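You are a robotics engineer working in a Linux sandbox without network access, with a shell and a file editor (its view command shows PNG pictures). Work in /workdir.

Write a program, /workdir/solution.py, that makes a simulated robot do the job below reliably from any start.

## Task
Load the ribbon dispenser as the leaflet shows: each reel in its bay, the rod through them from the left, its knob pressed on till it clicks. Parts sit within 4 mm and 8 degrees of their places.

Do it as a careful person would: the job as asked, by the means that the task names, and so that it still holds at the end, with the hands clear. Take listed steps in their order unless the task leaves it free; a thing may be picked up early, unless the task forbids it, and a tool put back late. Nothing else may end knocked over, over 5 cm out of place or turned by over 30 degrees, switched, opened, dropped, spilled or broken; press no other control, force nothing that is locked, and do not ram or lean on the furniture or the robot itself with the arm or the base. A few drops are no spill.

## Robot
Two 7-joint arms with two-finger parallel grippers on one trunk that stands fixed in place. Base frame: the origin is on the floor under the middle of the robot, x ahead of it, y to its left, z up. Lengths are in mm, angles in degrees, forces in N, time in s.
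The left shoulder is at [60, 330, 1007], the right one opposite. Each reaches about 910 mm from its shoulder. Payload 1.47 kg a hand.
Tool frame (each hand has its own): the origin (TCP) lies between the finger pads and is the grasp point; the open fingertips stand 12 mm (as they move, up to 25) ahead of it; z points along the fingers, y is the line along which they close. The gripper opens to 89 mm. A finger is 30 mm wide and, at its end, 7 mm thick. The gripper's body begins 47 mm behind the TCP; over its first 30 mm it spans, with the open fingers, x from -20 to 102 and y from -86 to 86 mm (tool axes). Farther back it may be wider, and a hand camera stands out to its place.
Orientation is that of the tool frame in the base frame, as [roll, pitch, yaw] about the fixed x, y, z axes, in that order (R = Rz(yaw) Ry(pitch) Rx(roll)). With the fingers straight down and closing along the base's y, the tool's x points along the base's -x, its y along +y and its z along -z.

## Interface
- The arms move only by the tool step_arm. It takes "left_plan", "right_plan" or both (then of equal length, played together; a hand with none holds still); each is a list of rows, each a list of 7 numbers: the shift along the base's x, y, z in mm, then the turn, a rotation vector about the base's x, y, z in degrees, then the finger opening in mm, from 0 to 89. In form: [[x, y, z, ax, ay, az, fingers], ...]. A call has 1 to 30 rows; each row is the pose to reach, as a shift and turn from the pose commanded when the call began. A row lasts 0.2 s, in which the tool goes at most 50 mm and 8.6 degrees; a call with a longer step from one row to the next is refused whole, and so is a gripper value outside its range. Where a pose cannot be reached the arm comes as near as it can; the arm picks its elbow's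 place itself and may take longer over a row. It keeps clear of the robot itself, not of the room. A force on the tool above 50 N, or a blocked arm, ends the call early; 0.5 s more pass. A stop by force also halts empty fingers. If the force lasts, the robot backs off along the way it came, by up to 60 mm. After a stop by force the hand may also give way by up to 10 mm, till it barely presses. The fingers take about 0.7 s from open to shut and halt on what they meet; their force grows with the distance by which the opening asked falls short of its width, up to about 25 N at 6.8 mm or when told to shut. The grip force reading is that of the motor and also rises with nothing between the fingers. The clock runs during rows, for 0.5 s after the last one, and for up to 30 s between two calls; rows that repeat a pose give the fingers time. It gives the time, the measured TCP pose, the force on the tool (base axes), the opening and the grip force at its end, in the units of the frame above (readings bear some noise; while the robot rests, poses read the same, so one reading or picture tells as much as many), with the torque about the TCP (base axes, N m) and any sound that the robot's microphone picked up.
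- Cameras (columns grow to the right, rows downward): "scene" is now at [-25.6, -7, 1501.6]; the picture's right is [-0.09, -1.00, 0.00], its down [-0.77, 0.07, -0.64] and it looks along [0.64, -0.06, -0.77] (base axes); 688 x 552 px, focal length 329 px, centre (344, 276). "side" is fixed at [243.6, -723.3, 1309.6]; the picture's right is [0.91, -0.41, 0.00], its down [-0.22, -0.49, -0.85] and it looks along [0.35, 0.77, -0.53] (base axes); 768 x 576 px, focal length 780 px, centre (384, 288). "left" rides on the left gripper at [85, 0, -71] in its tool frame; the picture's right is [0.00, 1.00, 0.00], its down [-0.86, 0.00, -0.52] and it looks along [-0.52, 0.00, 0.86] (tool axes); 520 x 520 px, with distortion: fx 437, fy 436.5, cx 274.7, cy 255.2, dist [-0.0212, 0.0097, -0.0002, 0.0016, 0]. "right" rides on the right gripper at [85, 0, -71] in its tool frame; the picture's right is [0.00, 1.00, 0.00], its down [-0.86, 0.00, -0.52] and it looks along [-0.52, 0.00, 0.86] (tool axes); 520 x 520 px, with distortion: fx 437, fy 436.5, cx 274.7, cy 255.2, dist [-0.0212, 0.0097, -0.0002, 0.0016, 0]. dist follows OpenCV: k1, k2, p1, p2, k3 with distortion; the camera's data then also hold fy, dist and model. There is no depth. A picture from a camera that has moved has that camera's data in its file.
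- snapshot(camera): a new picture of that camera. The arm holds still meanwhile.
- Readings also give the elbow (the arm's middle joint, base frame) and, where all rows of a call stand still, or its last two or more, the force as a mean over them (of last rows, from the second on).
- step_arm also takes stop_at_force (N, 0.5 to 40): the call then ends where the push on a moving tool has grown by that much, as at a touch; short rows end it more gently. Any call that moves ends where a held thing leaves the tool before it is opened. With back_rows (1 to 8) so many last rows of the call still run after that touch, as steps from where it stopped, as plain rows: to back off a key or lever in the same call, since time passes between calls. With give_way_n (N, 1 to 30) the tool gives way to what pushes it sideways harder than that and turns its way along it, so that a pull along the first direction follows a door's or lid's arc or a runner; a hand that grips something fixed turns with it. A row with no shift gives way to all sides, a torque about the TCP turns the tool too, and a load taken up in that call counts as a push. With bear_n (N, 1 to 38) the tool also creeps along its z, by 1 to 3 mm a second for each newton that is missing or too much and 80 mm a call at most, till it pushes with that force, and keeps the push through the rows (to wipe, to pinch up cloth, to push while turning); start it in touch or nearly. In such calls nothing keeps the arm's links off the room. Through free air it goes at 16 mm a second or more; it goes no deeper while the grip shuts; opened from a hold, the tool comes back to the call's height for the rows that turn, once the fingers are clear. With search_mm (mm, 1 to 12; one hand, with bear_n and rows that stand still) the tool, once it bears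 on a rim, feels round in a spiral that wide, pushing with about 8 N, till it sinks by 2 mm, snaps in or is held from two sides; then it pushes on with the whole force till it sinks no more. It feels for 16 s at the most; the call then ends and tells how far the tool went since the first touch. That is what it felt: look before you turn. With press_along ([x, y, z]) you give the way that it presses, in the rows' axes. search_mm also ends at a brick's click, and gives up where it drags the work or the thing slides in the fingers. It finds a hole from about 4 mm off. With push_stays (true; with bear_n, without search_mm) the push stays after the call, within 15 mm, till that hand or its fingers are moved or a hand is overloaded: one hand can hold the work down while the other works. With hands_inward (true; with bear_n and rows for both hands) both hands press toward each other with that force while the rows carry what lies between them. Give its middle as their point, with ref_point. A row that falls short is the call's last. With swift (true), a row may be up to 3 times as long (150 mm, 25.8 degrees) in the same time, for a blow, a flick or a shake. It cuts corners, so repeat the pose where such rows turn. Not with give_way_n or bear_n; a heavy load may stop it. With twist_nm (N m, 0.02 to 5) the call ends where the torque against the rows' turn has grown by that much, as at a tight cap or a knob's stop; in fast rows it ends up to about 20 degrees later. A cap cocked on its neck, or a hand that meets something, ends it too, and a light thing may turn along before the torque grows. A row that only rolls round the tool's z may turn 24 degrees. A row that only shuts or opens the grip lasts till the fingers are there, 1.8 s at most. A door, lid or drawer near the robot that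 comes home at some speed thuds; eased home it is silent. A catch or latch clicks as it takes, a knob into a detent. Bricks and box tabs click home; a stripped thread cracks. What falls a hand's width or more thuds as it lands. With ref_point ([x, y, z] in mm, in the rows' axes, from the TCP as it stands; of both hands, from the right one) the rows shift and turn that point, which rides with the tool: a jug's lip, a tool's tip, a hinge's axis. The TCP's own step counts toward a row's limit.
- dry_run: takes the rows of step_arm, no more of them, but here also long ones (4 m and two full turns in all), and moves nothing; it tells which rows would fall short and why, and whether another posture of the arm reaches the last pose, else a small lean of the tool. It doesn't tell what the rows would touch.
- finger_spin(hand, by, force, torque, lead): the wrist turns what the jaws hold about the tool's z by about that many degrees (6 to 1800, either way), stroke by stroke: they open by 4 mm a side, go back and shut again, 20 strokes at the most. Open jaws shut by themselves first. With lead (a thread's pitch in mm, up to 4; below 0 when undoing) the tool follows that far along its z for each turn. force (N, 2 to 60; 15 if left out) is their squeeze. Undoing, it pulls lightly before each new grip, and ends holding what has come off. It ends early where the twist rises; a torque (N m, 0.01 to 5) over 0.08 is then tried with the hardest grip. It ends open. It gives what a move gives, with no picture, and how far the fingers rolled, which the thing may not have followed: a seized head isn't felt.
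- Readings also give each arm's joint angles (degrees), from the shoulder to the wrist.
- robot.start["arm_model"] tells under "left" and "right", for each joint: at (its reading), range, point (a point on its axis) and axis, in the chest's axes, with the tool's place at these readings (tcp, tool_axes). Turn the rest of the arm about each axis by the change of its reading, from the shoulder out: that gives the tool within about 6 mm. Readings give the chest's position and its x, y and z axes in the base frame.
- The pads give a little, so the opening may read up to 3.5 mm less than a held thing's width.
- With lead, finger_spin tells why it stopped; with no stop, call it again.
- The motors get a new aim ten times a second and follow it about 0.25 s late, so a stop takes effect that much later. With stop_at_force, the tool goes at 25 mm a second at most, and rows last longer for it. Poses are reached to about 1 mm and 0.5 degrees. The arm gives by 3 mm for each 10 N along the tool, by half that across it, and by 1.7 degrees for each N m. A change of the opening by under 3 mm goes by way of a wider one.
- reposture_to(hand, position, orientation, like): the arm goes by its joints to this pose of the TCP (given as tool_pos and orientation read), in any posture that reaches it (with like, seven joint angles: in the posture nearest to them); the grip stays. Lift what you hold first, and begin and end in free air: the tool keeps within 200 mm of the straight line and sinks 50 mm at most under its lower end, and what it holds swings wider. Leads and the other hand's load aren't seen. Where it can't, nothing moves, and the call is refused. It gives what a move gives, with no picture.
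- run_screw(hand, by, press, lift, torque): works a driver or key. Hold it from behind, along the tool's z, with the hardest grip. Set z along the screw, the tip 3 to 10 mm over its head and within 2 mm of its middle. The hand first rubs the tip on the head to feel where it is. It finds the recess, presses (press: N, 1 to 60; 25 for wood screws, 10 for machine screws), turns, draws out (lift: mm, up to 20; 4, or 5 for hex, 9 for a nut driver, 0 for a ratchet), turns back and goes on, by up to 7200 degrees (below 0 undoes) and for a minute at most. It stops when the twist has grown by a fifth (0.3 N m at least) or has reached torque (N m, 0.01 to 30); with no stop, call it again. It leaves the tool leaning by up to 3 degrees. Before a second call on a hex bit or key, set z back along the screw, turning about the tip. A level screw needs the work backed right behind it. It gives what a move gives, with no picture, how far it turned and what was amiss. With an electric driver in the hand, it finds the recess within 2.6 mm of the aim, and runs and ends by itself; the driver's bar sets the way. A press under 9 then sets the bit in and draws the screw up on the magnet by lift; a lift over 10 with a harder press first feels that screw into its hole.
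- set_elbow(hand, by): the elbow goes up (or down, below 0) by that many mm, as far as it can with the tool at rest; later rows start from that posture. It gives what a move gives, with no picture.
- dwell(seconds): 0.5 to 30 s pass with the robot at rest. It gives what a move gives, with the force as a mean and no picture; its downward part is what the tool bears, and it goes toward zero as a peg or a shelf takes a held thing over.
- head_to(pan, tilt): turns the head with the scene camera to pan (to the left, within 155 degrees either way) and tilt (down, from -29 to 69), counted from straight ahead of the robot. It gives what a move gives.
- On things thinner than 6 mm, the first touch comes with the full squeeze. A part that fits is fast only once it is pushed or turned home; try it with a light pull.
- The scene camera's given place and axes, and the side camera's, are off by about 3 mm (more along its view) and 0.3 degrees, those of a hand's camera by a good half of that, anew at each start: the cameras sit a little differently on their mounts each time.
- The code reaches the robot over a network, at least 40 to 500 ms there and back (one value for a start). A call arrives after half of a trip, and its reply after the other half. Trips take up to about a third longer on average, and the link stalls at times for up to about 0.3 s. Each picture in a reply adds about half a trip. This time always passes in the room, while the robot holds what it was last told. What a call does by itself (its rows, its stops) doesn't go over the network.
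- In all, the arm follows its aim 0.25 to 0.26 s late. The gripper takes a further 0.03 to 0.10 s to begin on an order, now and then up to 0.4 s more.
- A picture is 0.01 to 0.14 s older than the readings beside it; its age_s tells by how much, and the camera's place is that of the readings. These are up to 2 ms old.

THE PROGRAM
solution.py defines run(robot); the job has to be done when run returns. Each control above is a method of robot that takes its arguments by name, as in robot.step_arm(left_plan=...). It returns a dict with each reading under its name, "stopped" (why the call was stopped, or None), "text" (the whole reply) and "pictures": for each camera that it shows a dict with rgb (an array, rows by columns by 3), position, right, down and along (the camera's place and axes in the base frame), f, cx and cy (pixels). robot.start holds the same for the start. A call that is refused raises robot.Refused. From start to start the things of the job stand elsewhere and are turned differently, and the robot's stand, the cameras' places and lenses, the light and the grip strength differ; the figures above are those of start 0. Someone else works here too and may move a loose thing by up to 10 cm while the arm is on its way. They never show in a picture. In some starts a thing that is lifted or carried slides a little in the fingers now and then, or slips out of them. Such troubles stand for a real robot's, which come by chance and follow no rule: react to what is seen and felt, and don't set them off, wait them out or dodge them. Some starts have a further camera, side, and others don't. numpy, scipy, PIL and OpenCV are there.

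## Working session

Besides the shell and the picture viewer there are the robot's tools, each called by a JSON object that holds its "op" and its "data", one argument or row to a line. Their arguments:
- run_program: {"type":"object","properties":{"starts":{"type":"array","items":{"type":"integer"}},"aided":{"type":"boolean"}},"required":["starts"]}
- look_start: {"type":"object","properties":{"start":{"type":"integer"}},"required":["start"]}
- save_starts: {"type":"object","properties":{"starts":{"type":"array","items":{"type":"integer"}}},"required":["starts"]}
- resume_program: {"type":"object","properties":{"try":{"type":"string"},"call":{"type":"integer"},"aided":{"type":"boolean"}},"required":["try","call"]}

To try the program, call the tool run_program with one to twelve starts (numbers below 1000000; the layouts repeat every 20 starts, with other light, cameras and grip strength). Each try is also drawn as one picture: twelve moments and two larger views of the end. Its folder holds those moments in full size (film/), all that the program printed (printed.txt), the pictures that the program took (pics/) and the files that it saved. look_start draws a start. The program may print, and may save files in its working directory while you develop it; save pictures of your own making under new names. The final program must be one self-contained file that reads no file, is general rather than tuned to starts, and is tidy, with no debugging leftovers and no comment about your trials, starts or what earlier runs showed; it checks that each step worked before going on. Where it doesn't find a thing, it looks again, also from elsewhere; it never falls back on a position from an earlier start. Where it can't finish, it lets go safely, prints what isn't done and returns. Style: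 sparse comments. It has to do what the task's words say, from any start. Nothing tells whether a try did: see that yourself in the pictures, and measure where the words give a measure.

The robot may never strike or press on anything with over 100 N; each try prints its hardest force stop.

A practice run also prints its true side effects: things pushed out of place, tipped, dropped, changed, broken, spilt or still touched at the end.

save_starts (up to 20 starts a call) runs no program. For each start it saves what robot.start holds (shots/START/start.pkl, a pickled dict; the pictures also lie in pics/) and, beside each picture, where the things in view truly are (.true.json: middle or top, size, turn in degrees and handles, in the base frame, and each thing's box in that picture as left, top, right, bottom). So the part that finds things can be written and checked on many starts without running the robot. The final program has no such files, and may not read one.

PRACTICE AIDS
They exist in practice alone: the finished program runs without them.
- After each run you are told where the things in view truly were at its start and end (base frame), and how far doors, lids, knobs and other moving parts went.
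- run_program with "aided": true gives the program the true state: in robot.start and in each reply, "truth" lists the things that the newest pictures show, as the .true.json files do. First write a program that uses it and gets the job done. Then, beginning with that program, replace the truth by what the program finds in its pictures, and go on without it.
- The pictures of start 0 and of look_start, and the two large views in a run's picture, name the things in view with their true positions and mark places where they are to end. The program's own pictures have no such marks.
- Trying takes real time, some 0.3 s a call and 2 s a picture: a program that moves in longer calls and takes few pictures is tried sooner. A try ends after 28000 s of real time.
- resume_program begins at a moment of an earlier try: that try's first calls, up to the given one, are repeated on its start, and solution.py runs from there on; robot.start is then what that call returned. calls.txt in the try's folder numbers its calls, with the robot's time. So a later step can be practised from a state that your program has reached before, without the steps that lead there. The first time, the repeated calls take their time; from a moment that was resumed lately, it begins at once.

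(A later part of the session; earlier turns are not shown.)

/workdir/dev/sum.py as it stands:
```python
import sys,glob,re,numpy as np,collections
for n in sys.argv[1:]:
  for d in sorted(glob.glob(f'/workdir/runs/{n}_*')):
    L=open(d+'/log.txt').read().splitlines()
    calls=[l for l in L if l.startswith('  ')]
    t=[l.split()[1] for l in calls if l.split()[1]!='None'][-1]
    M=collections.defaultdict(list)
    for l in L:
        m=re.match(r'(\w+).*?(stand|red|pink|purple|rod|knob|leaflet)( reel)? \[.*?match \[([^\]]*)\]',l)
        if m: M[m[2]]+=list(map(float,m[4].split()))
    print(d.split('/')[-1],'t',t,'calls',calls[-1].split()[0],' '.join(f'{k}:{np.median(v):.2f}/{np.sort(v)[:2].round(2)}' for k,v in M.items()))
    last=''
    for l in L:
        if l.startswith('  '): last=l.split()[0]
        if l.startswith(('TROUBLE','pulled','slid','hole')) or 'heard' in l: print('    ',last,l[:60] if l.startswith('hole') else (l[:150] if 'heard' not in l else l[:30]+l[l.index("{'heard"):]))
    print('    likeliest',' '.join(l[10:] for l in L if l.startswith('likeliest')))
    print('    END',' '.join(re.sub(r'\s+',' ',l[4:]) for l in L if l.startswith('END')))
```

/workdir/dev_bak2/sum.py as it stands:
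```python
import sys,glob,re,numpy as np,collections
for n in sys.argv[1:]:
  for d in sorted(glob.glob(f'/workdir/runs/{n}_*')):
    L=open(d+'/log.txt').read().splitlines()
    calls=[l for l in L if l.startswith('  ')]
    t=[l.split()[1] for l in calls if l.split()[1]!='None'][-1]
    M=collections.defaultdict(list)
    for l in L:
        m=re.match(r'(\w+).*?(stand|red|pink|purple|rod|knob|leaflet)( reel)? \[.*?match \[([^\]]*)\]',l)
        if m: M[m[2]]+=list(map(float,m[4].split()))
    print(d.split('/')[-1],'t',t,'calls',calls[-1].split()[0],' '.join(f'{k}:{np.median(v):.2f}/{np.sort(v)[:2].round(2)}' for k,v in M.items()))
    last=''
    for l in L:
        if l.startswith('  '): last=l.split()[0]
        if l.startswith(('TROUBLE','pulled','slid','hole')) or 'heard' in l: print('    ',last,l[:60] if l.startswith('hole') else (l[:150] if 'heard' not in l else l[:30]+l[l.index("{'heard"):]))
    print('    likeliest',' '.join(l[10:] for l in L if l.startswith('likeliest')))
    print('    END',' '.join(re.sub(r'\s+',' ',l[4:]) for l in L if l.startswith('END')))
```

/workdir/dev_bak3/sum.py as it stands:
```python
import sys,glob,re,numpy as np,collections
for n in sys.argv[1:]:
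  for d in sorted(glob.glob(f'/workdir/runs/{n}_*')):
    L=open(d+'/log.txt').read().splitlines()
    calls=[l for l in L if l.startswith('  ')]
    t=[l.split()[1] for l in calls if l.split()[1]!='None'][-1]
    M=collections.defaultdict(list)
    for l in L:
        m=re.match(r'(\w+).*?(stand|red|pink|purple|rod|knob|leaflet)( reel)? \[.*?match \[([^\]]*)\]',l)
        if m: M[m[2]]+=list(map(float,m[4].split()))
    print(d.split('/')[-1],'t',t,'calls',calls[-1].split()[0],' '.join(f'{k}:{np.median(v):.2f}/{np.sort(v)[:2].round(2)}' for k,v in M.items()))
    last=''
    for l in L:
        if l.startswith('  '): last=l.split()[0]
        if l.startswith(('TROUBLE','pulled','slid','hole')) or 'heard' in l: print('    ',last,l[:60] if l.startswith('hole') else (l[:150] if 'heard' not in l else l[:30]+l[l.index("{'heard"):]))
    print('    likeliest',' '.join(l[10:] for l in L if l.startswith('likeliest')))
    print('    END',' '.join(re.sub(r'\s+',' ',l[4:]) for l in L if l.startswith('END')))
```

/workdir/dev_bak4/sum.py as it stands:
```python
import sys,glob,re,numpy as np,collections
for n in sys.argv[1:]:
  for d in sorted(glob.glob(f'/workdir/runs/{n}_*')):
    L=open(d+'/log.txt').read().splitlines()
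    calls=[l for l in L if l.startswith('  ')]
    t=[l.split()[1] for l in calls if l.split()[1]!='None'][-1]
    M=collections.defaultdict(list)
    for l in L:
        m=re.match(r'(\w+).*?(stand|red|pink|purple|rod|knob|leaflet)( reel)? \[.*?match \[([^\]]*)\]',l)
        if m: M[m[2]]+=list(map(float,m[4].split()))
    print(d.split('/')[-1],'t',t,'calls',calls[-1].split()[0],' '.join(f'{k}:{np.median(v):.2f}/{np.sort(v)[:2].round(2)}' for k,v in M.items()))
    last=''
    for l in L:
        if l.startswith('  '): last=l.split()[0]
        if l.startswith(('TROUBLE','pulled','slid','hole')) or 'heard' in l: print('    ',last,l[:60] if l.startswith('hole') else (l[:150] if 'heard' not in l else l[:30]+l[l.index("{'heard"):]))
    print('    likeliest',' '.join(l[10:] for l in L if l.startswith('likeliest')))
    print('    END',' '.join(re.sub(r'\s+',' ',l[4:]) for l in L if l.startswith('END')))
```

{"op": "run_program", "data": {
  "starts": [24,27,28,33,34,35,36,39,20,21],
  "aided": false
}}

```text
start 24: the program ran to its end; ended at 658 s after 330 calls; force stops 0; side effects: none; picture: runs/017_start24/film.png
truly, at the start (base frame, mm): ribbon dispenser stand middle [637.0, -80.0, 774.0], turned -31.0 degrees; satin ribbon reel middle [632.0, -266.0, 777.0], turned 176.0 degrees; satin ribbon reel middle [563.0, -261.0, 777.0], turned 176.0 degrees; satin ribbon reel middle [689.0, -269.0, 777.0], turned 176.0 degrees; dispenser rod middle [622.0, 261.0, 766.0], turned -67.0 degrees; rod knob middle [668.0, 208.0, 764.0], turned 77.0 degrees; peg holder middle [525.0, 665.0, 758.0], turned -90.0 degrees; stamp handle middle [625.0, 665.0, 790.0], turned -90.0 degrees; letter peg middle [470.0, 480.0, 767.0], turned -90.0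 degrees; letter peg middle [470.0, 850.0, 767.0], turned -90.0 degrees; letter peg middle [525.0, 480.0, 767.0], turned -90.0 degrees; handle rest middle [625.0, 665.0, 749.0], turned -90.0 degrees; letter peg middle [525.0, 850.0, 767.0], turned -90.0 degrees; letter rack middle [525.0, 480.0, 750.0], turned -90.0 degrees; letter peg middle [580.0, 480.0, 767.0], turned -90.0 degrees; letter rack middle [525.0, 850.0, 750.0], turned -90.0 degrees
truly, at the end (base frame, mm): ribbon dispenser stand middle [622.0, 1.0, 774.0], turned -90.0 degrees; satin ribbon reel middle [622.0, 36.0, 789.0], turned -180.0 degrees; satin ribbon reel middle [622.0, 6.0, 789.0], turned 0.0 degrees; satin ribbon reel middle [622.0, -29.0, 789.0], turned 0.0 degrees; dispenser rod middle [622.0, 6.0, 791.0], turned 0.0 degrees; rod knob middle [622.0, -65.0, 791.0], turned 180.0 degrees; letter peg middle [470.0, 480.0, 767.0], turned -90.0 degrees; letter peg middle [525.0, 480.0, 767.0], turned -90.0 degrees; letter rack middle [525.0, 480.0, 750.0], turned -90.0 degrees; letter peg middle [580.0, 480.0, 767.0], turned -90.0 degrees; peg holder middle [525.0, 665.0, 758.0], turned -90.0 degrees; spool cradle middle [620.0, -265.0, 752.0], turned -4.0 degrees; stamp handle middle [625.0, 665.0, 790.0], turned -90.0 degrees; rod rest middle [650.0, 253.0, 753.0], turned -100.0 degrees
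The dispenser is loaded.

start 27: the program ran to its end; ended at 653 s after 313 calls; force stops 0; side effects: none; picture: runs/017_start27/film.png
truly, at the start (base frame, mm): ribbon dispenser stand middle [550.0, -21.0, 774.0], turned -172.0 degrees; satin ribbon reel middle [550.0, -319.0, 777.0], turned -179.0 degrees; satin ribbon reel middle [481.0, -321.0, 777.0], turned -179.0 degrees; satin ribbon reel middle [607.0, -318.0, 777.0], turned -179.0 degrees; dispenser rod middle [488.0, 196.0, 766.0], turned -73.0 degrees; rod knob middle [528.0, 138.0, 764.0], turned 71.0 degrees; rod rest middle [514.0, 184.0, 753.0], turned -106.0 degrees; spool cradle middle [538.0, -320.0, 752.0], turned 1.0 degrees; letter peg middle [425.0, 430.0, 767.0], turned -90.0 degrees; letter peg middle [480.0, 430.0, 767.0], turned -90.0 degrees; letter peg middle [370.0, 430.0, 767.0], turned -90.0 degrees; letter rack middle [425.0, 430.0, 750.0], turned -90.0 degrees; leaflet middle [744.0, -95.0, 873.0], turned -90.0 degrees
truly, at the end (base frame, mm): ribbon dispenser stand middle [542.0, -49.0, 774.0], turned -91.0 degrees; satin ribbon reel middle [543.0, -15.0, 789.0], turned 179.0 degrees; satin ribbon reel middle [542.0, -45.0, 789.0], turned 179.0 degrees; satin ribbon reel middle [542.0, -80.0, 789.0], turned 179.0 degrees; dispenser rod middle [542.0, -46.0, 791.0], turned 179.0 degrees; rod knob middle [541.0, -117.0, 791.0], turned 175.0 degrees; letter peg middle [370.0, 430.0, 767.0], turned -90.0 degrees; letter peg middle [425.0, 430.0, 767.0], turned -90.0 degrees; letter rack middle [425.0, 430.0, 750.0], turned -90.0 degrees; letter peg middle [480.0, 430.0, 767.0], turned -90.0 degrees; peg holder middle [425.0, 615.0, 758.0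], turned -90.0 degrees; stamp handle middle [525.0, 615.0, 790.0], turned -90.0 degrees; spool cradle middle [538.0, -319.0, 752.0], turned 1.0 degrees; handle rest middle [525.0, 615.0, 749.0], turned -90.0 degrees; rod rest middle [514.0, 184.0, 753.0], turned -106.0 degrees
While setting the stand: the stand is not where it was.
The dispenser is loaded.

start 28: the program ran to its end; ended at 755 s after 344 calls; force stops 0; side effects: none; picture: runs/017_start28/film.png
truly, at the start (base frame, mm): ribbon dispenser stand middle [612.0, -64.0, 774.0], turned 166.0 degrees; satin ribbon reel middle [697.0, -242.0, 777.0], turned 174.0 degrees; satin ribbon reel middle [628.0, -235.0, 777.0], turned 174.0 degrees; satin ribbon reel middle [754.0, -248.0, 777.0], turned 174.0 degrees; dispenser rod middle [602.0, 211.0, 766.0], turned -70.0 degrees; rod knob middle [645.0, 156.0, 764.0], turned 75.0 degrees; rod rest middle [628.0, 202.0, 753.0], turned -102.0 degrees; leaflet middle [819.0, 31.0, 873.0], turned -90.0 degrees
truly, at the end (base frame, mm): ribbon dispenser stand middle [597.0, -95.0, 774.0], turned -90.0 degrees; satin ribbon reel middle [596.0, -61.0, 789.0], turned 1.0 degrees; satin ribbon reel middle [597.0, -91.0, 789.0], turned 1.0 degrees; satin ribbon reel middle [597.0, -126.0, 789.0], turned 1.0 degrees; dispenser rod middle [597.0, -92.0, 791.0], turned 0.0 degrees; rod knob middle [597.0, -163.0, 791.0], turned -180.0 degrees; letter peg middle [470.0, 480.0, 767.0], turned -90.0 degrees; letter peg middle [525.0, 480.0, 767.0], turned -90.0 degrees; letter rack middle [525.0, 480.0, 750.0], turned -90.0 degrees; letter peg middle [580.0, 480.0, 767.0], turned -90.0 degrees; peg holder middle [525.0, 665.0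, 758.0], turned -90.0 degrees; stamp handle middle [625.0, 665.0, 790.0], turned -90.0 degrees
The dispenser is loaded.

start 33: the program ran to its end; ended at 904 s after 412 calls; force stops 0; side effects: none; picture: runs/017_start33/film.png
truly, at the start (base frame, mm): ribbon dispenser stand middle [621.0, -88.0, 774.0], turned -155.0 degrees; satin ribbon reel middle [645.0, -273.0, 777.0], turned -173.0 degrees; satin ribbon reel middle [577.0, -282.0, 777.0], turned -173.0 degrees; satin ribbon reel middle [702.0, -266.0, 777.0], turned -173.0 degrees; dispenser rod middle [603.0, 193.0, 766.0], turned -66.0 degrees; rod knob middle [650.0, 140.0, 764.0], turned 79.0 degrees; rod rest middle [630.0, 185.0, 753.0], turned -98.0 degrees; letter peg middle [470.0, 480.0, 767.0], turned -90.0 degrees; letter peg middle [525.0, 480.0, 767.0], turned -90.0 degrees; letter rack middle [525.0, 480.0, 750.0], turned -90.0 degrees; letter peg middle [580.0, 480.0, 767.0], turned -90.0 degrees
truly, at the end (base frame, mm): ribbon dispenser stand middle [603.0, -31.0, 774.0], turned -91.0 degrees; satin ribbon reel middle [603.0, 4.0, 789.0], turned -1.0 degrees; satin ribbon reel middle [603.0, -26.0, 789.0], turned -1.0 degrees; satin ribbon reel middle [602.0, -61.0, 789.0], turned -1.0 degrees; dispenser rod middle [603.0, -26.0, 791.0], turned -1.0 degrees; rod knob middle [602.0, -97.0, 791.0], turned -1.0 degrees; letter peg middle [470.0, 480.0, 767.0], turned -90.0 degrees; letter peg middle [525.0, 480.0, 767.0], turned -90.0 degrees; letter rack middle [525.0, 480.0, 750.0], turned -90.0 degrees; letter peg middle [580.0, 480.0, 767.0], turned -90.0 degrees; peg holder middle [525.0, 665.0, 758.0], turned -90.0 degrees; spool cradle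 middle [633.0, -274.0, 752.0], turned 7.0 degrees; stamp handle middle [625.0, 665.0, 790.0], turned -90.0 degrees
While loading the purple reel: the purple reel slipped out of the fingers.
While loading the purple reel: the purple reel does not go into its bay.
The dispenser is loaded.

start 34: the program ran to its end; ended at 670 s after 312 calls; force stops 0; side effects: none; picture: runs/017_start34/film.png
truly, at the start (base frame, mm): ribbon dispenser stand middle [600.0, -90.0, 774.0], turned 111.0 degrees; satin ribbon reel middle [628.0, -339.0, 777.0], turned -173.0 degrees; satin ribbon reel middle [560.0, -348.0, 777.0], turned -173.0 degrees; satin ribbon reel middle [685.0, -332.0, 777.0], turned -173.0 degrees; dispenser rod middle [613.0, 206.0, 766.0], turned -73.0 degrees; rod knob middle [653.0, 149.0, 764.0], turned 72.0 degrees; spool cradle middle [616.0, -340.0, 752.0], turned 7.0 degrees; rod rest middle [639.0, 195.0, 753.0], turned -105.0 degrees
truly, at the end (base frame, mm): ribbon dispenser stand middle [607.0, -21.0, 774.0], turned -90.0 degrees; satin ribbon reel middle [607.0, 15.0, 789.0], turned 0.0 degrees; satin ribbon reel middle [607.0, -16.0, 789.0], turned 0.0 degrees; satin ribbon reel middle [606.0, -50.0, 789.0], turned 0.0 degrees; dispenser rod middle [607.0, -16.0, 791.0], turned 0.0 degrees; rod knob middle [606.0, -87.0, 791.0], turned 180.0 degrees; letter peg middle [470.0, 430.0, 767.0], turned -90.0 degrees; letter peg middle [525.0, 430.0, 767.0], turned -90.0 degrees; letter rack middle [525.0, 430.0, 750.0], turned -90.0 degrees; letter peg middle [580.0, 430.0, 767.0], turned -90.0 degrees; peg holder middle [525.0, 615.0, 758.0], turned -90.0 degrees; spool cradle middle [616.0, -341.0,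 752.0], turned 7.0 degrees; stamp handle middle [625.0, 615.0, 790.0], turned -90.0 degrees; handle rest middle [625.0, 615.0, 749.0], turned -90.0 degrees
The dispenser is loaded.

start 35: the program ran to its end; ended at 547 s after 261 calls; force stops 0; side effects: none; picture: runs/017_start35/film.png
truly, at the start (base frame, mm): ribbon dispenser stand middle [592.0, -158.0, 774.0], turned 121.0 degrees; satin ribbon reel middle [598.0, -328.0, 777.0], turned -169.0 degrees; satin ribbon reel middle [530.0, -342.0, 777.0], turned -169.0 degrees; satin ribbon reel middle [654.0, -317.0, 777.0], turned -169.0 degrees; dispenser rod middle [534.0, 192.0, 766.0], turned -74.0 degrees; rod knob middle [572.0, 133.0, 764.0], turned 70.0 degrees; spool cradle middle [586.0, -331.0, 752.0], turned 11.0 degrees; rod rest middle [559.0, 180.0, 753.0], turned -107.0 degrees; leaflet middle [794.0, -95.0, 873.0], turned -90.0 degrees; letter peg middle [475.0, 430.0, 767.0], turned -90.0 degrees; letter peg middle [420.0, 430.0, 767.0], turned -90.0 degrees; letter peg middle [530.0, 430.0, 767.0], turned -90.0 degrees
truly, at the end (base frame, mm): ribbon dispenser stand middle [575.0, -68.0, 774.0], turned -90.0 degrees; satin ribbon reel middle [575.0, -34.0, 789.0], turned 0.0 degrees; satin ribbon reel middle [575.0, -64.0, 789.0], turned 0.0 degrees; satin ribbon reel middle [575.0, -99.0, 789.0], turned 0.0 degrees; dispenser rod middle [575.0, -65.0, 791.0], turned 0.0 degrees; rod knob middle [575.0, -136.0, 791.0], turned 175.0 degrees; letter peg middle [420.0, 430.0, 767.0], turned -90.0 degrees; letter peg middle [475.0, 430.0, 767.0], turned -90.0 degrees; letter rack middle [475.0, 430.0, 750.0], turned -90.0 degrees; letter peg middle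 [530.0, 430.0, 767.0], turned -90.0 degrees; peg holder middle [475.0, 615.0, 758.0], turned -90.0 degrees; stamp handle middle [575.0, 615.0, 790.0], turned -90.0 degrees; spool cradle middle [586.0, -330.0, 752.0], turned 12.0 degrees; handle rest middle [575.0, 615.0, 749.0], turned -90.0 degrees; rod rest middle [559.0, 180.0, 753.0], turned -107.0 degrees
The dispenser is loaded.

start 36: the program ran to its end; ended at 708 s after 302 calls; force stops 0; side effects: none; picture: runs/017_start36/film.png
truly, at the start (base frame, mm): ribbon dispenser stand middle [677.0, -28.0, 774.0], turned -53.0 degrees; satin ribbon reel middle [684.0, -276.0, 777.0], turned -158.0 degrees; satin ribbon reel middle [620.0, -301.0, 777.0], turned -158.0 degrees; satin ribbon reel middle [737.0, -255.0, 777.0], turned -158.0 degrees; dispenser rod middle [658.0, 244.0, 766.0], turned -61.0 degrees; rod knob middle [709.0, 196.0, 764.0], turned 84.0 degrees; peg holder middle [575.0, 665.0, 758.0], turned -90.0 degrees; spool cradle middle [673.0, -280.0, 752.0], turned 22.0 degrees; letter peg middle [520.0, 850.0, 767.0], turned -90.0 degrees; letter peg middle [520.0, 480.0, 767.0], turned -90.0 degrees; stamp handle middle [675.0, 665.0, 790.0], turned -90.0 degrees; letter peg middle [575.0, 850.0, 767.0], turned -90.0 degrees; letter peg middle [575.0, 480.0, 767.0], turned -90.0 degrees; letter rack middle [575.0, 850.0, 750.0], turned -90.0 degrees; handle rest middle [675.0, 665.0, 749.0], turned -90.0 degrees; letter rack middle [575.0, 480.0, 750.0], turned -90.0 degrees
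truly, at the end (base frame, mm): ribbon dispenser stand middle [630.0, -2.0, 774.0], turned -90.0 degrees; satin ribbon reel middle [630.0, 32.0, 789.0], turned -180.0 degrees; satin ribbon reel middle [630.0, 2.0, 789.0], turned -180.0 degrees; satin ribbon reel middle [630.0, -33.0, 789.0], turned -180.0 degrees; dispenser rod middle [630.0, 1.0, 791.0], turned -180.0 degrees; rod knob middle [630.0, -70.0, 791.0], turned 0.0 degrees; letter peg middle [520.0, 480.0, 767.0], turned -90.0 degrees; letter peg middle [575.0, 480.0, 767.0], turned -90.0 degrees; letter rack middle [575.0, 480.0, 750.0], turned -90.0 degrees; letter peg middle [630.0, 480.0, 767.0], turned -90.0 degrees; peg holder middle [575.0, 665.0, 758.0], turned -90.0 degrees
The dispenser is loaded.

start 39: the program ran to its end; ended at 676 s after 352 calls; force stops 0; side effects: none; picture: runs/017_start39/film.png
truly, at the start (base frame, mm): ribbon dispenser stand middle [699.0, -42.0, 774.0], turned -136.0 degrees; satin ribbon reel middle [750.0, -219.0, 777.0], turned -180.0 degrees; satin ribbon reel middle [681.0, -220.0, 777.0], turned -180.0 degrees; satin ribbon reel middle [807.0, -219.0, 777.0], turned -180.0 degrees; dispenser rod middle [730.0, 205.0, 766.0], turned -70.0 degrees; rod knob middle [772.0, 149.0, 764.0], turned 74.0 degrees
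truly, at the end (base frame, mm): ribbon dispenser stand middle [682.0, 1.0, 774.0], turned -90.0 degrees; satin ribbon reel middle [682.0, 36.0, 789.0], turned 0.0 degrees; satin ribbon reel middle [682.0, 5.0, 789.0], turned 0.0 degrees; satin ribbon reel middle [682.0, -29.0, 789.0], turned 0.0 degrees; dispenser rod middle [682.0, 5.0, 791.0], turned 0.0 degrees; rod knob middle [683.0, -66.0, 791.0], turned 0.0 degrees; letter peg middle [570.0, 530.0, 767.0], turned -90.0 degrees; letter peg middle [625.0, 530.0, 767.0], turned -90.0 degrees; letter rack middle [625.0, 530.0, 750.0], turned -90.0 degrees; letter peg middle [680.0, 530.0, 767.0], turned -90.0 degrees
The dispenser is loaded.

start 20: the program ran to its end; ended at 559 s after 293 calls; force stops 0; side effects: none; picture: runs/017_start20/film.png
truly, at the start (base frame, mm): ribbon dispenser stand middle [578.0, -90.0, 774.0], turned -67.0 degrees; satin ribbon reel middle [588.0, -284.0, 777.0], turned -146.0 degrees; satin ribbon reel middle [531.0, -323.0, 777.0], turned -146.0 degrees; satin ribbon reel middle [635.0, -252.0, 777.0], turned -146.0 degrees; dispenser rod middle [549.0, 133.0, 766.0], turned -70.0 degrees; rod knob middle [592.0, 78.0, 764.0], turned 75.0 degrees; spool cradle middle [578.0, -291.0, 752.0], turned 34.0 degrees; rod rest middle [575.0, 123.0, 753.0], turned -103.0 degrees; letter peg middle [420.0, 380.0, 767.0], turned -90.0 degrees; letter peg middle [475.0, 380.0, 767.0], turned -90.0 degrees; letter peg middle [530.0, 380.0, 767.0], turned -90.0 degrees; letter rack middle [475.0, 380.0, 750.0], turned -90.0 degrees; leaflet middle [794.0, -145.0, 873.0], turned -90.0 degrees
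truly, at the end (base frame, mm): ribbon dispenser stand middle [553.0, -92.0, 774.0], turned -90.0 degrees; satin ribbon reel middle [553.0, -58.0, 789.0], turned 0.0 degrees; satin ribbon reel middle [553.0, -88.0, 789.0], turned 0.0 degrees; satin ribbon reel middle [553.0, -123.0, 789.0], turned 180.0 degrees; dispenser rod middle [553.0, -88.0, 791.0], turned 0.0 degrees; rod knob middle [553.0, -160.0, 791.0], turned 0.0 degrees; letter peg middle [420.0, 380.0, 767.0], turned -90.0 degrees; letter peg middle [475.0, 380.0, 767.0], turned -90.0 degrees; letter rack middle [475.0, 380.0, 750.0], turned -90.0 degrees; letter peg middle [530.0, 380.0, 767.0], turned -90.0 degrees; peg holder middle [475.0, 565.0, 758.0], turned -90.0 degrees; stamp handle middle [575.0, 565.0, 790.0], turned -90.0 degrees; handle rest middle [575.0, 565.0, 749.0], turned -90.0 degrees; spool cradle middle [578.0, -291.0, 752.0], turned 34.0 degrees; letter peg middle [420.0, 750.0, 767.0], turned -90.0 degrees; letter peg middle [475.0, 750.0, 767.0], turned -90.0 degrees
The dispenser is loaded.

start 21: the program ran to its end; ended at 620 s after 295 calls; force stops 0; side effects: none; picture: runs/017_start21/film.png
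truly, at the start (base frame, mm): ribbon dispenser stand middle [538.0, 12.0, 774.0], turned 77.0 degrees; satin ribbon reel middle [536.0, -290.0, 777.0], turned -169.0 degrees; satin ribbon reel middle [468.0, -303.0, 777.0], turned -169.0 degrees; satin ribbon reel middle [592.0, -279.0, 777.0], turned -169.0 degrees; dispenser rod middle [476.0, 249.0, 766.0], turned -60.0 degrees; rod knob middle [528.0, 202.0, 764.0], turned 85.0 degrees; rod rest middle [504.0, 244.0, 753.0], turned -93.0 degrees; spool cradle middle [524.0, -292.0, 752.0], turned 11.0 degrees; letter peg middle [425.0, 480.0, 767.0], turned -90.0 degrees; letter peg middle [370.0, 480.0, 767.0], turned -90.0 degrees; letter peg middle [480.0, 480.0, 767.0], turned -90.0 degrees; letter rack middle [425.0, 480.0, 750.0], turned -90.0 degrees; leaflet middle [734.0, 26.0, 873.0], turned -87.0 degrees
truly, at the end (base frame, mm): ribbon dispenser stand middle [529.0, 10.0, 774.0], turned -90.0 degrees; satin ribbon reel middle [529.0, 44.0, 789.0], turned -180.0 degrees; satin ribbon reel middle [529.0, 14.0, 789.0], turned -180.0 degrees; satin ribbon reel middle [529.0, -21.0, 789.0], turned -180.0 degrees; dispenser rod middle [529.0, 14.0, 791.0], turned -180.0 degrees; rod knob middle [528.0, -58.0, 791.0], turned 0.0 degrees; letter peg middle [370.0, 480.0, 767.0], turned -90.0 degrees; letter peg middle [425.0, 480.0, 767.0], turned -90.0 degrees; letter rack middle [425.0, 480.0, 750.0], turned -90.0 degrees; letter peg middle [480.0, 480.0, 767.0], turned -90.0 degrees; spool cradle middle [524.0, -292.0, 752.0], turned 11.0 degrees; peg holder middle [425.0, 665.0, 758.0], turned -90.0 degrees; rod rest middle [503.0, 244.0, 753.0], turned -93.0 degrees; stamp handle middle [525.0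, 665.0, 790.0], turned -90.0 degrees; handle rest middle [525.0, 665.0, 749.0], turned -90.0 degrees
While pressing the knob on: the knob slipped out of the fingers.
The dispenser is loaded.
```

```bash
cd /workdir && python dev/sum.py 017 | grep -v "likeliest\|hole" | cut -c1-200
```

```text
017_start20 t 558.9 calls 293 leaflet:0.71/[0.71] stand:0.52/[0.21 0.44] red:0.65/[0.55 0.63] pink:0.68/[0.52 0.58] purple:0.65/[0.55 0.62] rod:0.68/[0.65 0.65] knob:0.67/[0.62 0.62]
     271   271 507.5 right n3 [ 0.  2. {'heard': 'snap'}
     275 pulled [68.63 -0.15 51.88] True
    END red reel [-34.68 -0.13 49.34] pink reel [-3.38 -0.05 49.12] purple reel [30.77 -0.54 48.89] rod [-65.26 -1.09 52.11] knob [67.61 0.27 51.32]
017_start21 t 619.8 calls 295 leaflet:0.76/[0.76] stand:0.53/[0.22 0.32] red:0.62/[0.58 0.58] pink:0.65/[0.59 0.6 ] purple:0.63/[0.59 0.6 ] rod:0.69/[0.49 0.49] knob:0.65/[0.04 0.6 ]
     235 TROUBLE the knob slipped out of the fingers
     281   281 590.4 right n3 [ 0.  2. {'heard': 'snap'}
     285 pulled [68.96  0.22 52.23] True
    END red reel [-35.15 0.02 49.25] pink reel [-3.79 -0.14 49.02] purple reel [30. -0.13 49.13] rod [-66.08 -0.16 51.88] knob [70.55 0.83 49.41]
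017_start24 t 657.5 calls 330 leaflet:0.67/[0.67] stand:0.54/[0.17 0.29] red:0.63/[0.55 0.58] pink:0.67/[0.58 0.6 ] purple:0.65/[0.56 0.63] rod:0.64/[0.51 0.52] knob:0.64/[0.47 0.54]
     317   317 630.0 right n3 [ 0.  2. {'heard': 'snap'}
     321 pulled [67.32  0.02 52.04] True
    END red reel [-34.31 -0.28 49.6 ] pink reel [-4.09 0.05 48.95] purple reel [30.85 -0.04 49.11] rod [-69.03 0.3 51.88] knob [68.61 0.94 49.72]
017_start27 t 653.3 calls 313 leaflet:0.69/[0.69] stand:0.56/[0.05 0.09] red:0.65/[0.58 0.63] pink:0.69/[0.55 0.6 ] purple:0.68/[0.6  0.65] rod:0.69/[0.56 0.56] knob:0.70/[0.61 0.66]
     43 TROUBLE the stand is not where it was
     297   297 617.7 right n3 [ 0.  2. {'heard': 'snap'}
     301 pulled [68.92 -1.08 51.92] True
    END red reel [-34.56 -0.18 49.63] pink reel [-4.62 -0.24 49.42] purple reel [29.99 0.09 49.23] rod [-64.01 -1.31 52.64] knob [70.56 -1.01 49.38]
017_start28 t 754.7 calls 344 leaflet:0.62/[0.62] stand:0.49/[0.15 0.4 ] red:0.59/[0.54 0.57] pink:0.62/[0.55 0.55] purple:0.58/[0.3  0.44] rod:0.60/[0.28 0.35] knob:0.64/[0.49 0.51]
     328   328 717.8 right n3 [-0.  2. {'heard': 'snap'}
     332 pulled [68.46 -0.44 52.55] True
    END red reel [-34.24 -0.31 49.76] pink reel [-3.76 0.01 49.02] purple reel [30.49 -0.01 48.98] rod [-66.4 0.39 51.29] knob [70.42 -0.88 49.95]
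017_start33 t 904.2 calls 412 leaflet:0.77/[0.77] stand:0.57/[0.2 0.4] red:0.67/[0.61 0.61] pink:0.70/[0.6  0.62] purple:0.67/[0.11 0.2 ] rod:0.65/[0.6 0.6] knob:0.68/[0.35 0.45]
     135 TROUBLE the purple reel slipped out of the fingers
     199 TROUBLE the purple reel does not go into its bay
     399   399 875.7 right n3 [ 0.  2. {'heard': 'snap'}
     403 pulled [66.27  0.2  51.84] True
    END red reel [-34.64 0.23 49.11] pink reel [-4.03 -0.28 48.85] purple reel [31.34 -0.02 48.87] rod [-66.55 0.47 51.08] knob [68.93 1.22 49.39]
017_start34 t 670.1 calls 312 leaflet:0.80/[0.8] stand:0.53/[0.21 0.43] red:0.61/[0.58 0.59] pink:0.64/[0.58 0.59] purple:0.64/[0.59 0.62] rod:0.69/[0.61 0.65] knob:0.64/[0.43 0.45]
     299   299 641.5 right n3 [ 0.  2. {'heard': 'snap'}
     303 pulled [68.59  0.55 52.19] True
    END red reel [-34.6 -0.45 49.59] pink reel [-4.56 -0.01 49.15] purple reel [31.13 -0.14 49.35] rod [-64.53 -0.98 52.78] knob [69.93 1.57 48.89]
017_start35 t 547.0 calls 261 leaflet:0.81/[0.81] stand:0.53/[0.19 0.36] red:0.64/[0.59 0.62] pink:0.68/[0.6  0.61] purple:0.67/[0.61 0.65] rod:0.67/[0.52 0.52] knob:0.68/[0.59 0.62]
     248   248 519.9 right n3 [ 0.  2. {'heard': 'snap'}
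     252 pulled [68.58  0.11 52.39] True
    END red reel [-35.25 -0.23 49.78] pink reel [-3.94 -0.16 49.48] purple reel [29.79 -0.17 49.58] rod [-65.82 -0.51 52.12] knob [70.43 0.9 49.9 ]
017_start36 t 707.3 calls 302 leaflet:0.65/[0.65] stand:0.53/[0.18 0.29] red:0.59/[0.5  0.54] pink:0.64/[0.24 0.58] purple:0.62/[0.55 0.59] rod:0.66/[0.58 0.63] knob:0.64/[0.5  0.55]
     98 slid pink reel [630.18  -9.87 842.52] yaw 89.59 pitch -0.07 match [0.69] ('local', array([-15.02,   0.5 ,  23.45]), array([56.43,  0.31,  9.92])) 
     289   289 675.9 right n3 [-0.  2. {'heard': 'snap'}
     293 pulled [68.53  0.   52.01] True
    END red reel [-35.16 -0.66 49.24] pink reel [-3.41 -0.6 49.19] purple reel [31.34 0.01 49.28] rod [-67.96 1.12 50.01] knob [69.64 0.24 50.77]
017_start39 t 676.1 calls 352 leaflet:0.64/[0.64] stand:0.56/[0.2  0.32] red:0.63/[0.56 0.6 ] pink:0.66/[0.5  0.58] purple:0.67/[0.57 0.61] rod:0.68/[0.64 0.65] knob:0.62/[0.37 0.43]
     339   339 650.5 right n3 [-0.  2. {'heard': 'snap'}
     343 pulled [67.14  0.67 51.98] True
    END red reel [-34.99 -0.23 49.43] pink reel [-3.77 0.39 48.56] purple reel [30.22 0.16 48.81] rod [-65.37 -1.03 52.65] knob [68.7 1.01 49.97]
```

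View /workdir/runs/017_start33/film.png

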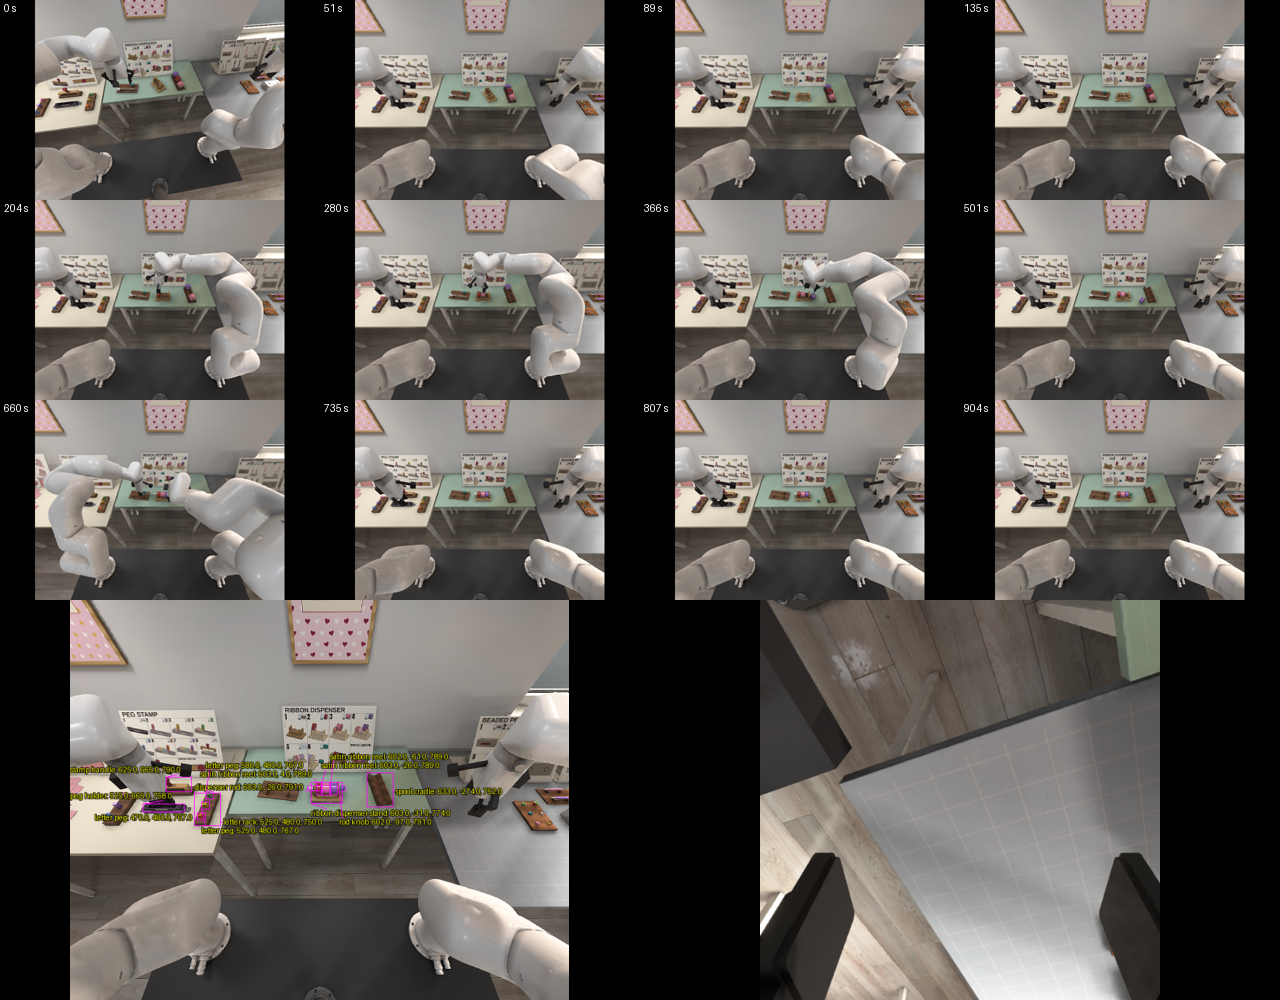

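```bash
cd /workdir && awk '/^  1[7-9][0-9] |^  20[0-9] /{p=1} /^  210 /{p=0} p' runs/017_start33/log.txt | sed 's/  */ /g' | cut -c1-165 | head -60; ls runs/017_start33 | grep "^o1[6-9]"
```

```text
 170 405.7 right n2 [-0.5 -0.3 0.2 0.1 0. -0.1 0. ] -> [603.0, -74.3, 822.9] F [0.6, 0.8, 0.6] gap 53.2 J [ 1 104 50] 
 171 406.9 right n2 [-0.5 -0.4 0.2 0.1 0. -0.1 0. ] -> [602.5, -75.6, 822.9] F [0.4, 0.2, -0.4] gap 53.2 J [ 1 104 50] 
 172 408.2 right n2 [-0.1 0.5 0.2 -0.3 -0. 0.3 0. ] -> [601.5, -74.5, 824.2] F [-0.4, 0.6, -0.9] gap 53.2 J [ 1 104 50] 
 173 409.4 right n2 [ 0.6 -0.3 -0.7 0.1 0. -0.1 0. ] -> [602.7, -74.5, 822.6] F [-0.3, 0.1, 0.9] gap 53.2 J [ 1 104 50] 
 174 411.7 right n8 [ 0. 0. -3.5 0. 0. 0. 0. ] 3 -> [602.8, -74.5, 822.6] F [0.3, 0.1, 0.7] gap 53.2 J [ 1 104 50] stopped in row 7 (right hand): the force on the to
 176 414.4 right n3 [-0.2 -1.1 4.2 -0. 0.1 -0. 0. ] -> [602.4, -76.5, 827.0] F [-0.12, 0.0, 0.33] gap 53.2 J [ 1 104 50] 
 177 415.7 right n2 [-0.1 0.5 -0.5 0.1 -0. -0.1 0. ] -> [602.7, -75.4, 827.1] F [-0.2, -0.9, -0.1] gap 53.2 J [ 1 104 50] 
 178 417.9 right n7 [ 0. 0. -3. 0. 0. 0. 0.] 3 -> [602.4, -75.7, 823.3] F [0.6, -0.8, 0.5] gap 53.2 J [ 1 104 50] 
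 179 420.2 right n8 [ 0. 0. -3.5 0. 0. 0. 0. ] 3 -> [602.0, -75.9, 822.4] F [0.9, 0.1, 1.5] gap 53.2 J [ 1 104 50] stopped in row 8 (right hand): the force on the to
 181 423.0 right n3 [0.1 0. 4. 0. 0. 0. 0. ] -> [602.3, -76.0, 826.8] F [-0.28, -0.42, -0.55] gap 53.2 J [ 1 104 50] 
 182 424.2 right n2 [ 0. 1.4 -0.4 -0.2 -0. -0.1 0. ] -> [602.2, -74.9, 826.6] F [0.1, -0.1, 0.1] gap 53.2 J [ 1 104 50] 
 183 425.4 right n2 [ 0.1 0.7 -0.3 0.1 -0. 0.3 0. ] -> [602.3, -73.9, 826.4] F [0.2, -0.7, 0.1] gap 53.2 J [ 1 104 50] 
 184 427.6 right n7 [ 0. 0. -3. 0. 0. 0. 0.] 3 -> [602.4, -73.7, 822.8] F [0.1, 0.0, 0.0] gap 53.2 J [ 1 104 50] 
 185 429.8 right n8 [ 0. 0. -3.5 0. 0. 0. 0. ] 3 -> [602.4, -73.9, 822.6] F [0.2, 0.2, 0.5] gap 53.2 J [ 1 104 50] stopped in row 7 (right hand): the force on the to
 187 432.5 right n3 [ 0. 0. 4.1 0. -0. -0. 0. ] -> [602.3, -73.8, 826.6] F [0.2, -0.1, -0.08] gap 53.2 J [ 1 104 50] 
 188 433.7 right n2 [ 0. -2. -0.3 -0.2 -0. -0.2 0. ] -> [602.2, -75.6, 826.4] F [0.2, 0.1, -0.3] gap 53.2 J [ 1 104 50] 
 189 435.0 right n2 [ 0.1 -0.7 -0.1 0.1 -0. -0.2 0. ] -> [602.8, -76.5, 826.6] F [0.4, -0.3, -1.1] gap 53.2 J [ 1 104 50] 
 190 437.2 right n7 [ 0. 0. -3. 0. 0. 0. 0.] 3 -> [601.7, -76.4, 823.1] F [0.3, 0.5, 0.1] gap 53.2 J [ 1 104 50] 
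 191 439.3 right n8 [ 0. 0. -3.5 0. 0. 0. 0. ] 3 -> [602.2, -76.1, 822.4] F [-0.1, 0.1, 0.4] gap 53.2 J [ 1 104 50] stopped in row 6 (right hand): the force on the t
 193 442.2 right n3 [ 0. 0. 4. 0. -0. -0. 0.] -> [603.2, -75.9, 825.9] F [0.28, 0.03, -0.47] gap 53.2 J [ 1 104 50] 
 194 443.4 right n2 [-0.6 2. 0.2 -0.1 -0. 0.1 0. ] -> [602.0, -75.1, 826.1] F [-0.1, -0.1, -0.2] gap 53.2 J [ 1 104 50] 
 195 444.6 right n2 [ 0.2 1.4 0.1 -0.1 -0. 0.1 0. ] -> [602.1, -73.4, 826.9] F [-0.7, -0.9, -0.4] gap 53.2 J [ 1 104 50] 
 196 446.9 right n7 [ 0. 0. -3. 0. 0. 0. 0.] 3 -> [602.5, -73.2, 824.4] F [-0.2, -2.2, 0.7] gap 53.2 J [ 1 104 50] 
 197 449.1 right n8 [ 0. 0. -3.5 0. 0. 0. 0. ] 3 -> [602.1, -73.3, 822.9] F [0.7, -0.2, -0.5] gap 53.2 J [ 2 104 50] stopped in row 7 (right hand): the force on the 
 199 451.8 right n3 [ 0.1 0.1 4.1 -0.1 -0. -0.1 0. ] -> [602.1, -73.3, 825.7] F [-0.22, -0.79, -0.23] gap 53.2 J [ 2 104 50] 
TROUBLE the purple reel does not go into its bay
 200 453.2 left n3 [ 0. 0. 0. 0. 0. 0. 89.] -> [350.1, 429.9, 1030.1] F [0.04, -0.17, -0.19] gap 88.7 J [ 1 137 -90] 
 201 454.6 right n3 [ 0. -0.2 -0.6 0. 0. 0. 0. ] -> [602.2, -73.4, 825.7] F [-0.25, 0.07, -0.42] gap 53.2 J [ 2 104 50] 
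 202 456.0 right n3 [ 0. 0. 10. 0. 0. -0. 0.] -> [601.9, -72.6, 835.9] F [0.17, -0.25, 0.02] gap 53.2 J [ 1 104 51] 
 203 457.7 right n4 [ 0.2 -0.4 28. 0. 0. -0. 0. ] -> [602.5, -72.4, 865.2] F [-0.06, 0.04, -0.1] gap 53.2 J [ 1 104 54] 
 205 None snapshot right {'taken': ''} cpu 51
track purple reel [602.07 -57.44 850.64] yaw 90.02 pitch 0.65 match [0.67] ('local', array([ 2.89, 0.17, 20.54]), array([-34.35, -0.98, 45.84])) 
 206 463.3 right n14 [ -53.3 -117.5 -1.8 -21.8 7.5 -39.5 0. ] -> [549.3, -190.7, 862.9] F [-0.06, -0.13, -0.13] gap 53.2 J [ -5 135 93] 
 207 466.5 right n12 [ -0.1 0.1 -58.6 0. 0. 0. 0. ] 6 -> [548.6, -190.4, 803.6] F [-0.4, 0.8, 0.1] gap 53.2 J [ -1 133 76] 
 208 468.6 right n6 [ 0. 0. -11. 0. 0. 0. 0.] 3.0 -> [549.5, -190.9, 791.7] F [0.4, -0.2, 0.3] gap 53.2 J [ 0 132 73] 
 209 471.1 right n16 [ 0. 0. -9. 0. 0. 0. 0.] 1.8 -> [549.3, -191.0, 789.1] F [-0.2, -0.2, 0.6] gap 53.2 J [ 0 132 72] stopped in row 8 (right hand): the force on th
 211 473.8 right n3 [0. 0. 0. 0. 0. 0. 0.] -> [549.3, -191.0, 789.1] F [0.18, 0.32, -0.16] gap 53.2 J [ 0 132 72] 
 212 475.6 right n3 [ 0. 0. 0. 0. 0. 0. 73.] -> [549.3, -191.0, 789.1] F [0.07, -0.03, 0.0] gap 73.2 J [ 0 132 72] 
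 213 477.4 right n5 [ 0. 0. 69.2 0. 0. 0. 73. ] -> [547.7, -191.4, 859.8] F [0.21, 0.03, 0.01] gap 73.2 J [ -4 135 92] 
 214 484.4 right n30 [ 17.5 108.4 18.3 -18.9 -13.1 146.3 89. ] -> [566.6, -81.7, 877.5] F [0.1, -0.6, 0.5] gap 88.6 J [ 7 82 8] 
 215 490.6 right n27 [ 13.2 81.5 13.8 14.6 -4.1 110.5 89. ] -> [579.3, -0.2, 890.3] F [0.24, -0.05, -0.33] gap 88.6 J [ 26 86 -87] 
 217 None snapshot right {'taken': ''} cpu 51
track stand [601.88 -30.21 740. ] yaw -90.31 pitch -0.00 match [0.52] 
track red reel [602.24 4.63 789.08] yaw -90.34 pitch 0.28 match [0.68] ('local', array([-34.84, 0.17, 49.08]), array([57.3 , -0.03, 0.28])) 
verify 0.3 red reel [602.24 4.63 789.08] yaw -90.34 pitch 0.28 match [0.68] ('local', array([-34.84, 0.17, 49.08]), array([57.3 , -0.03, 0.28])) 
track pink reel [601.75 -26.22 788.54] yaw -90.62 pitch 0.44 match [0.72] ('local', array([-3.98, -0.15, 48.54]), array([57.29, -0.31, 0.44])) 
verify 0.5 pink reel [601.75 -26.22 788.54] yaw -90.62 pitch 0.44 match [0.72] ('local', array([-3.98, -0.15, 48.54]), array([57.29, -0.31, 0.44])) 
 218 499.0 right n21 [-229.2 -429.3 139.3 0.9 0.2 -59.9 89. ] -> [349.8, -429.8, 1030.9] F [0.17, 0.18, 0.22] gap 88.6 J [ 0 137 -89] 
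 220 None snapshot scene {'taken': ''} cpu 53
 221 504.9 right n15 [ 181.6 273. -129.3 -1.1 -0. 59.9 89. ] -> [530.9, -157.9, 899.7] F [0.09, 0.37, 0.15] gap 88.6 J [ 18 116 -106] 
 223 None snapshot right {'taken': ''} cpu 53
track purple reel [ 553.51 -186.89 764.65] yaw 43.36 pitch -26.65 match [0.2] 
search purple reel [ 548.29 -190.91 767.97] yaw 50.17 pitch -0.49 match [0.59] 
 224 513.6 right n18 [ 16.1 -34.7 -53.4 0.9 -0.1 -79.8 76. ] -> [547.6, -191.5, 847.5] F [0.05, -0.26, -0.08] gap 76.0 J [ 7 118 -32] 
 225 515.2 right n4 [ -0.1 -0.3 -15.1 0. 0. 0. 76. ] 6 -> [547.7, -191.7, 832.5] F [0.1, -0.8, 0.5] gap 76.0 J [ 7 119 -32] 
 227 None snapshot right {'taken': ''} cpu 56
track purple reel [ 549.06 -191.14 768.17] yaw 50.29 pitch 0.17 match [0.69] 
pick purple reel [ 548.85 -191.27 767.75] yaw 50.44 pitch 0.09 match [0.68 0.55] 
 228 519.2 right n3 [ 2.5 2. -16.2 0. 0. 0.3 76. ] -> [550.3, -190.6, 815.9] F [0.37, 0.29, -0.55] gap 76.0 J [ 7 119 -32] 
 229 521.7 right n8 [ -0.5 0.5 -32. 0. 0. 0. 76. ] 4 -> [550.4, -189.9, 783.8] F [-0.1, 0.5, -0.2] gap 76.0 J [ 7 119 -32] 
o160_057_track_purple.jpg
o160_058_track_stand.jpg
o164_059_track_purple.jpg
o164_060_track_stand.jpg
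```

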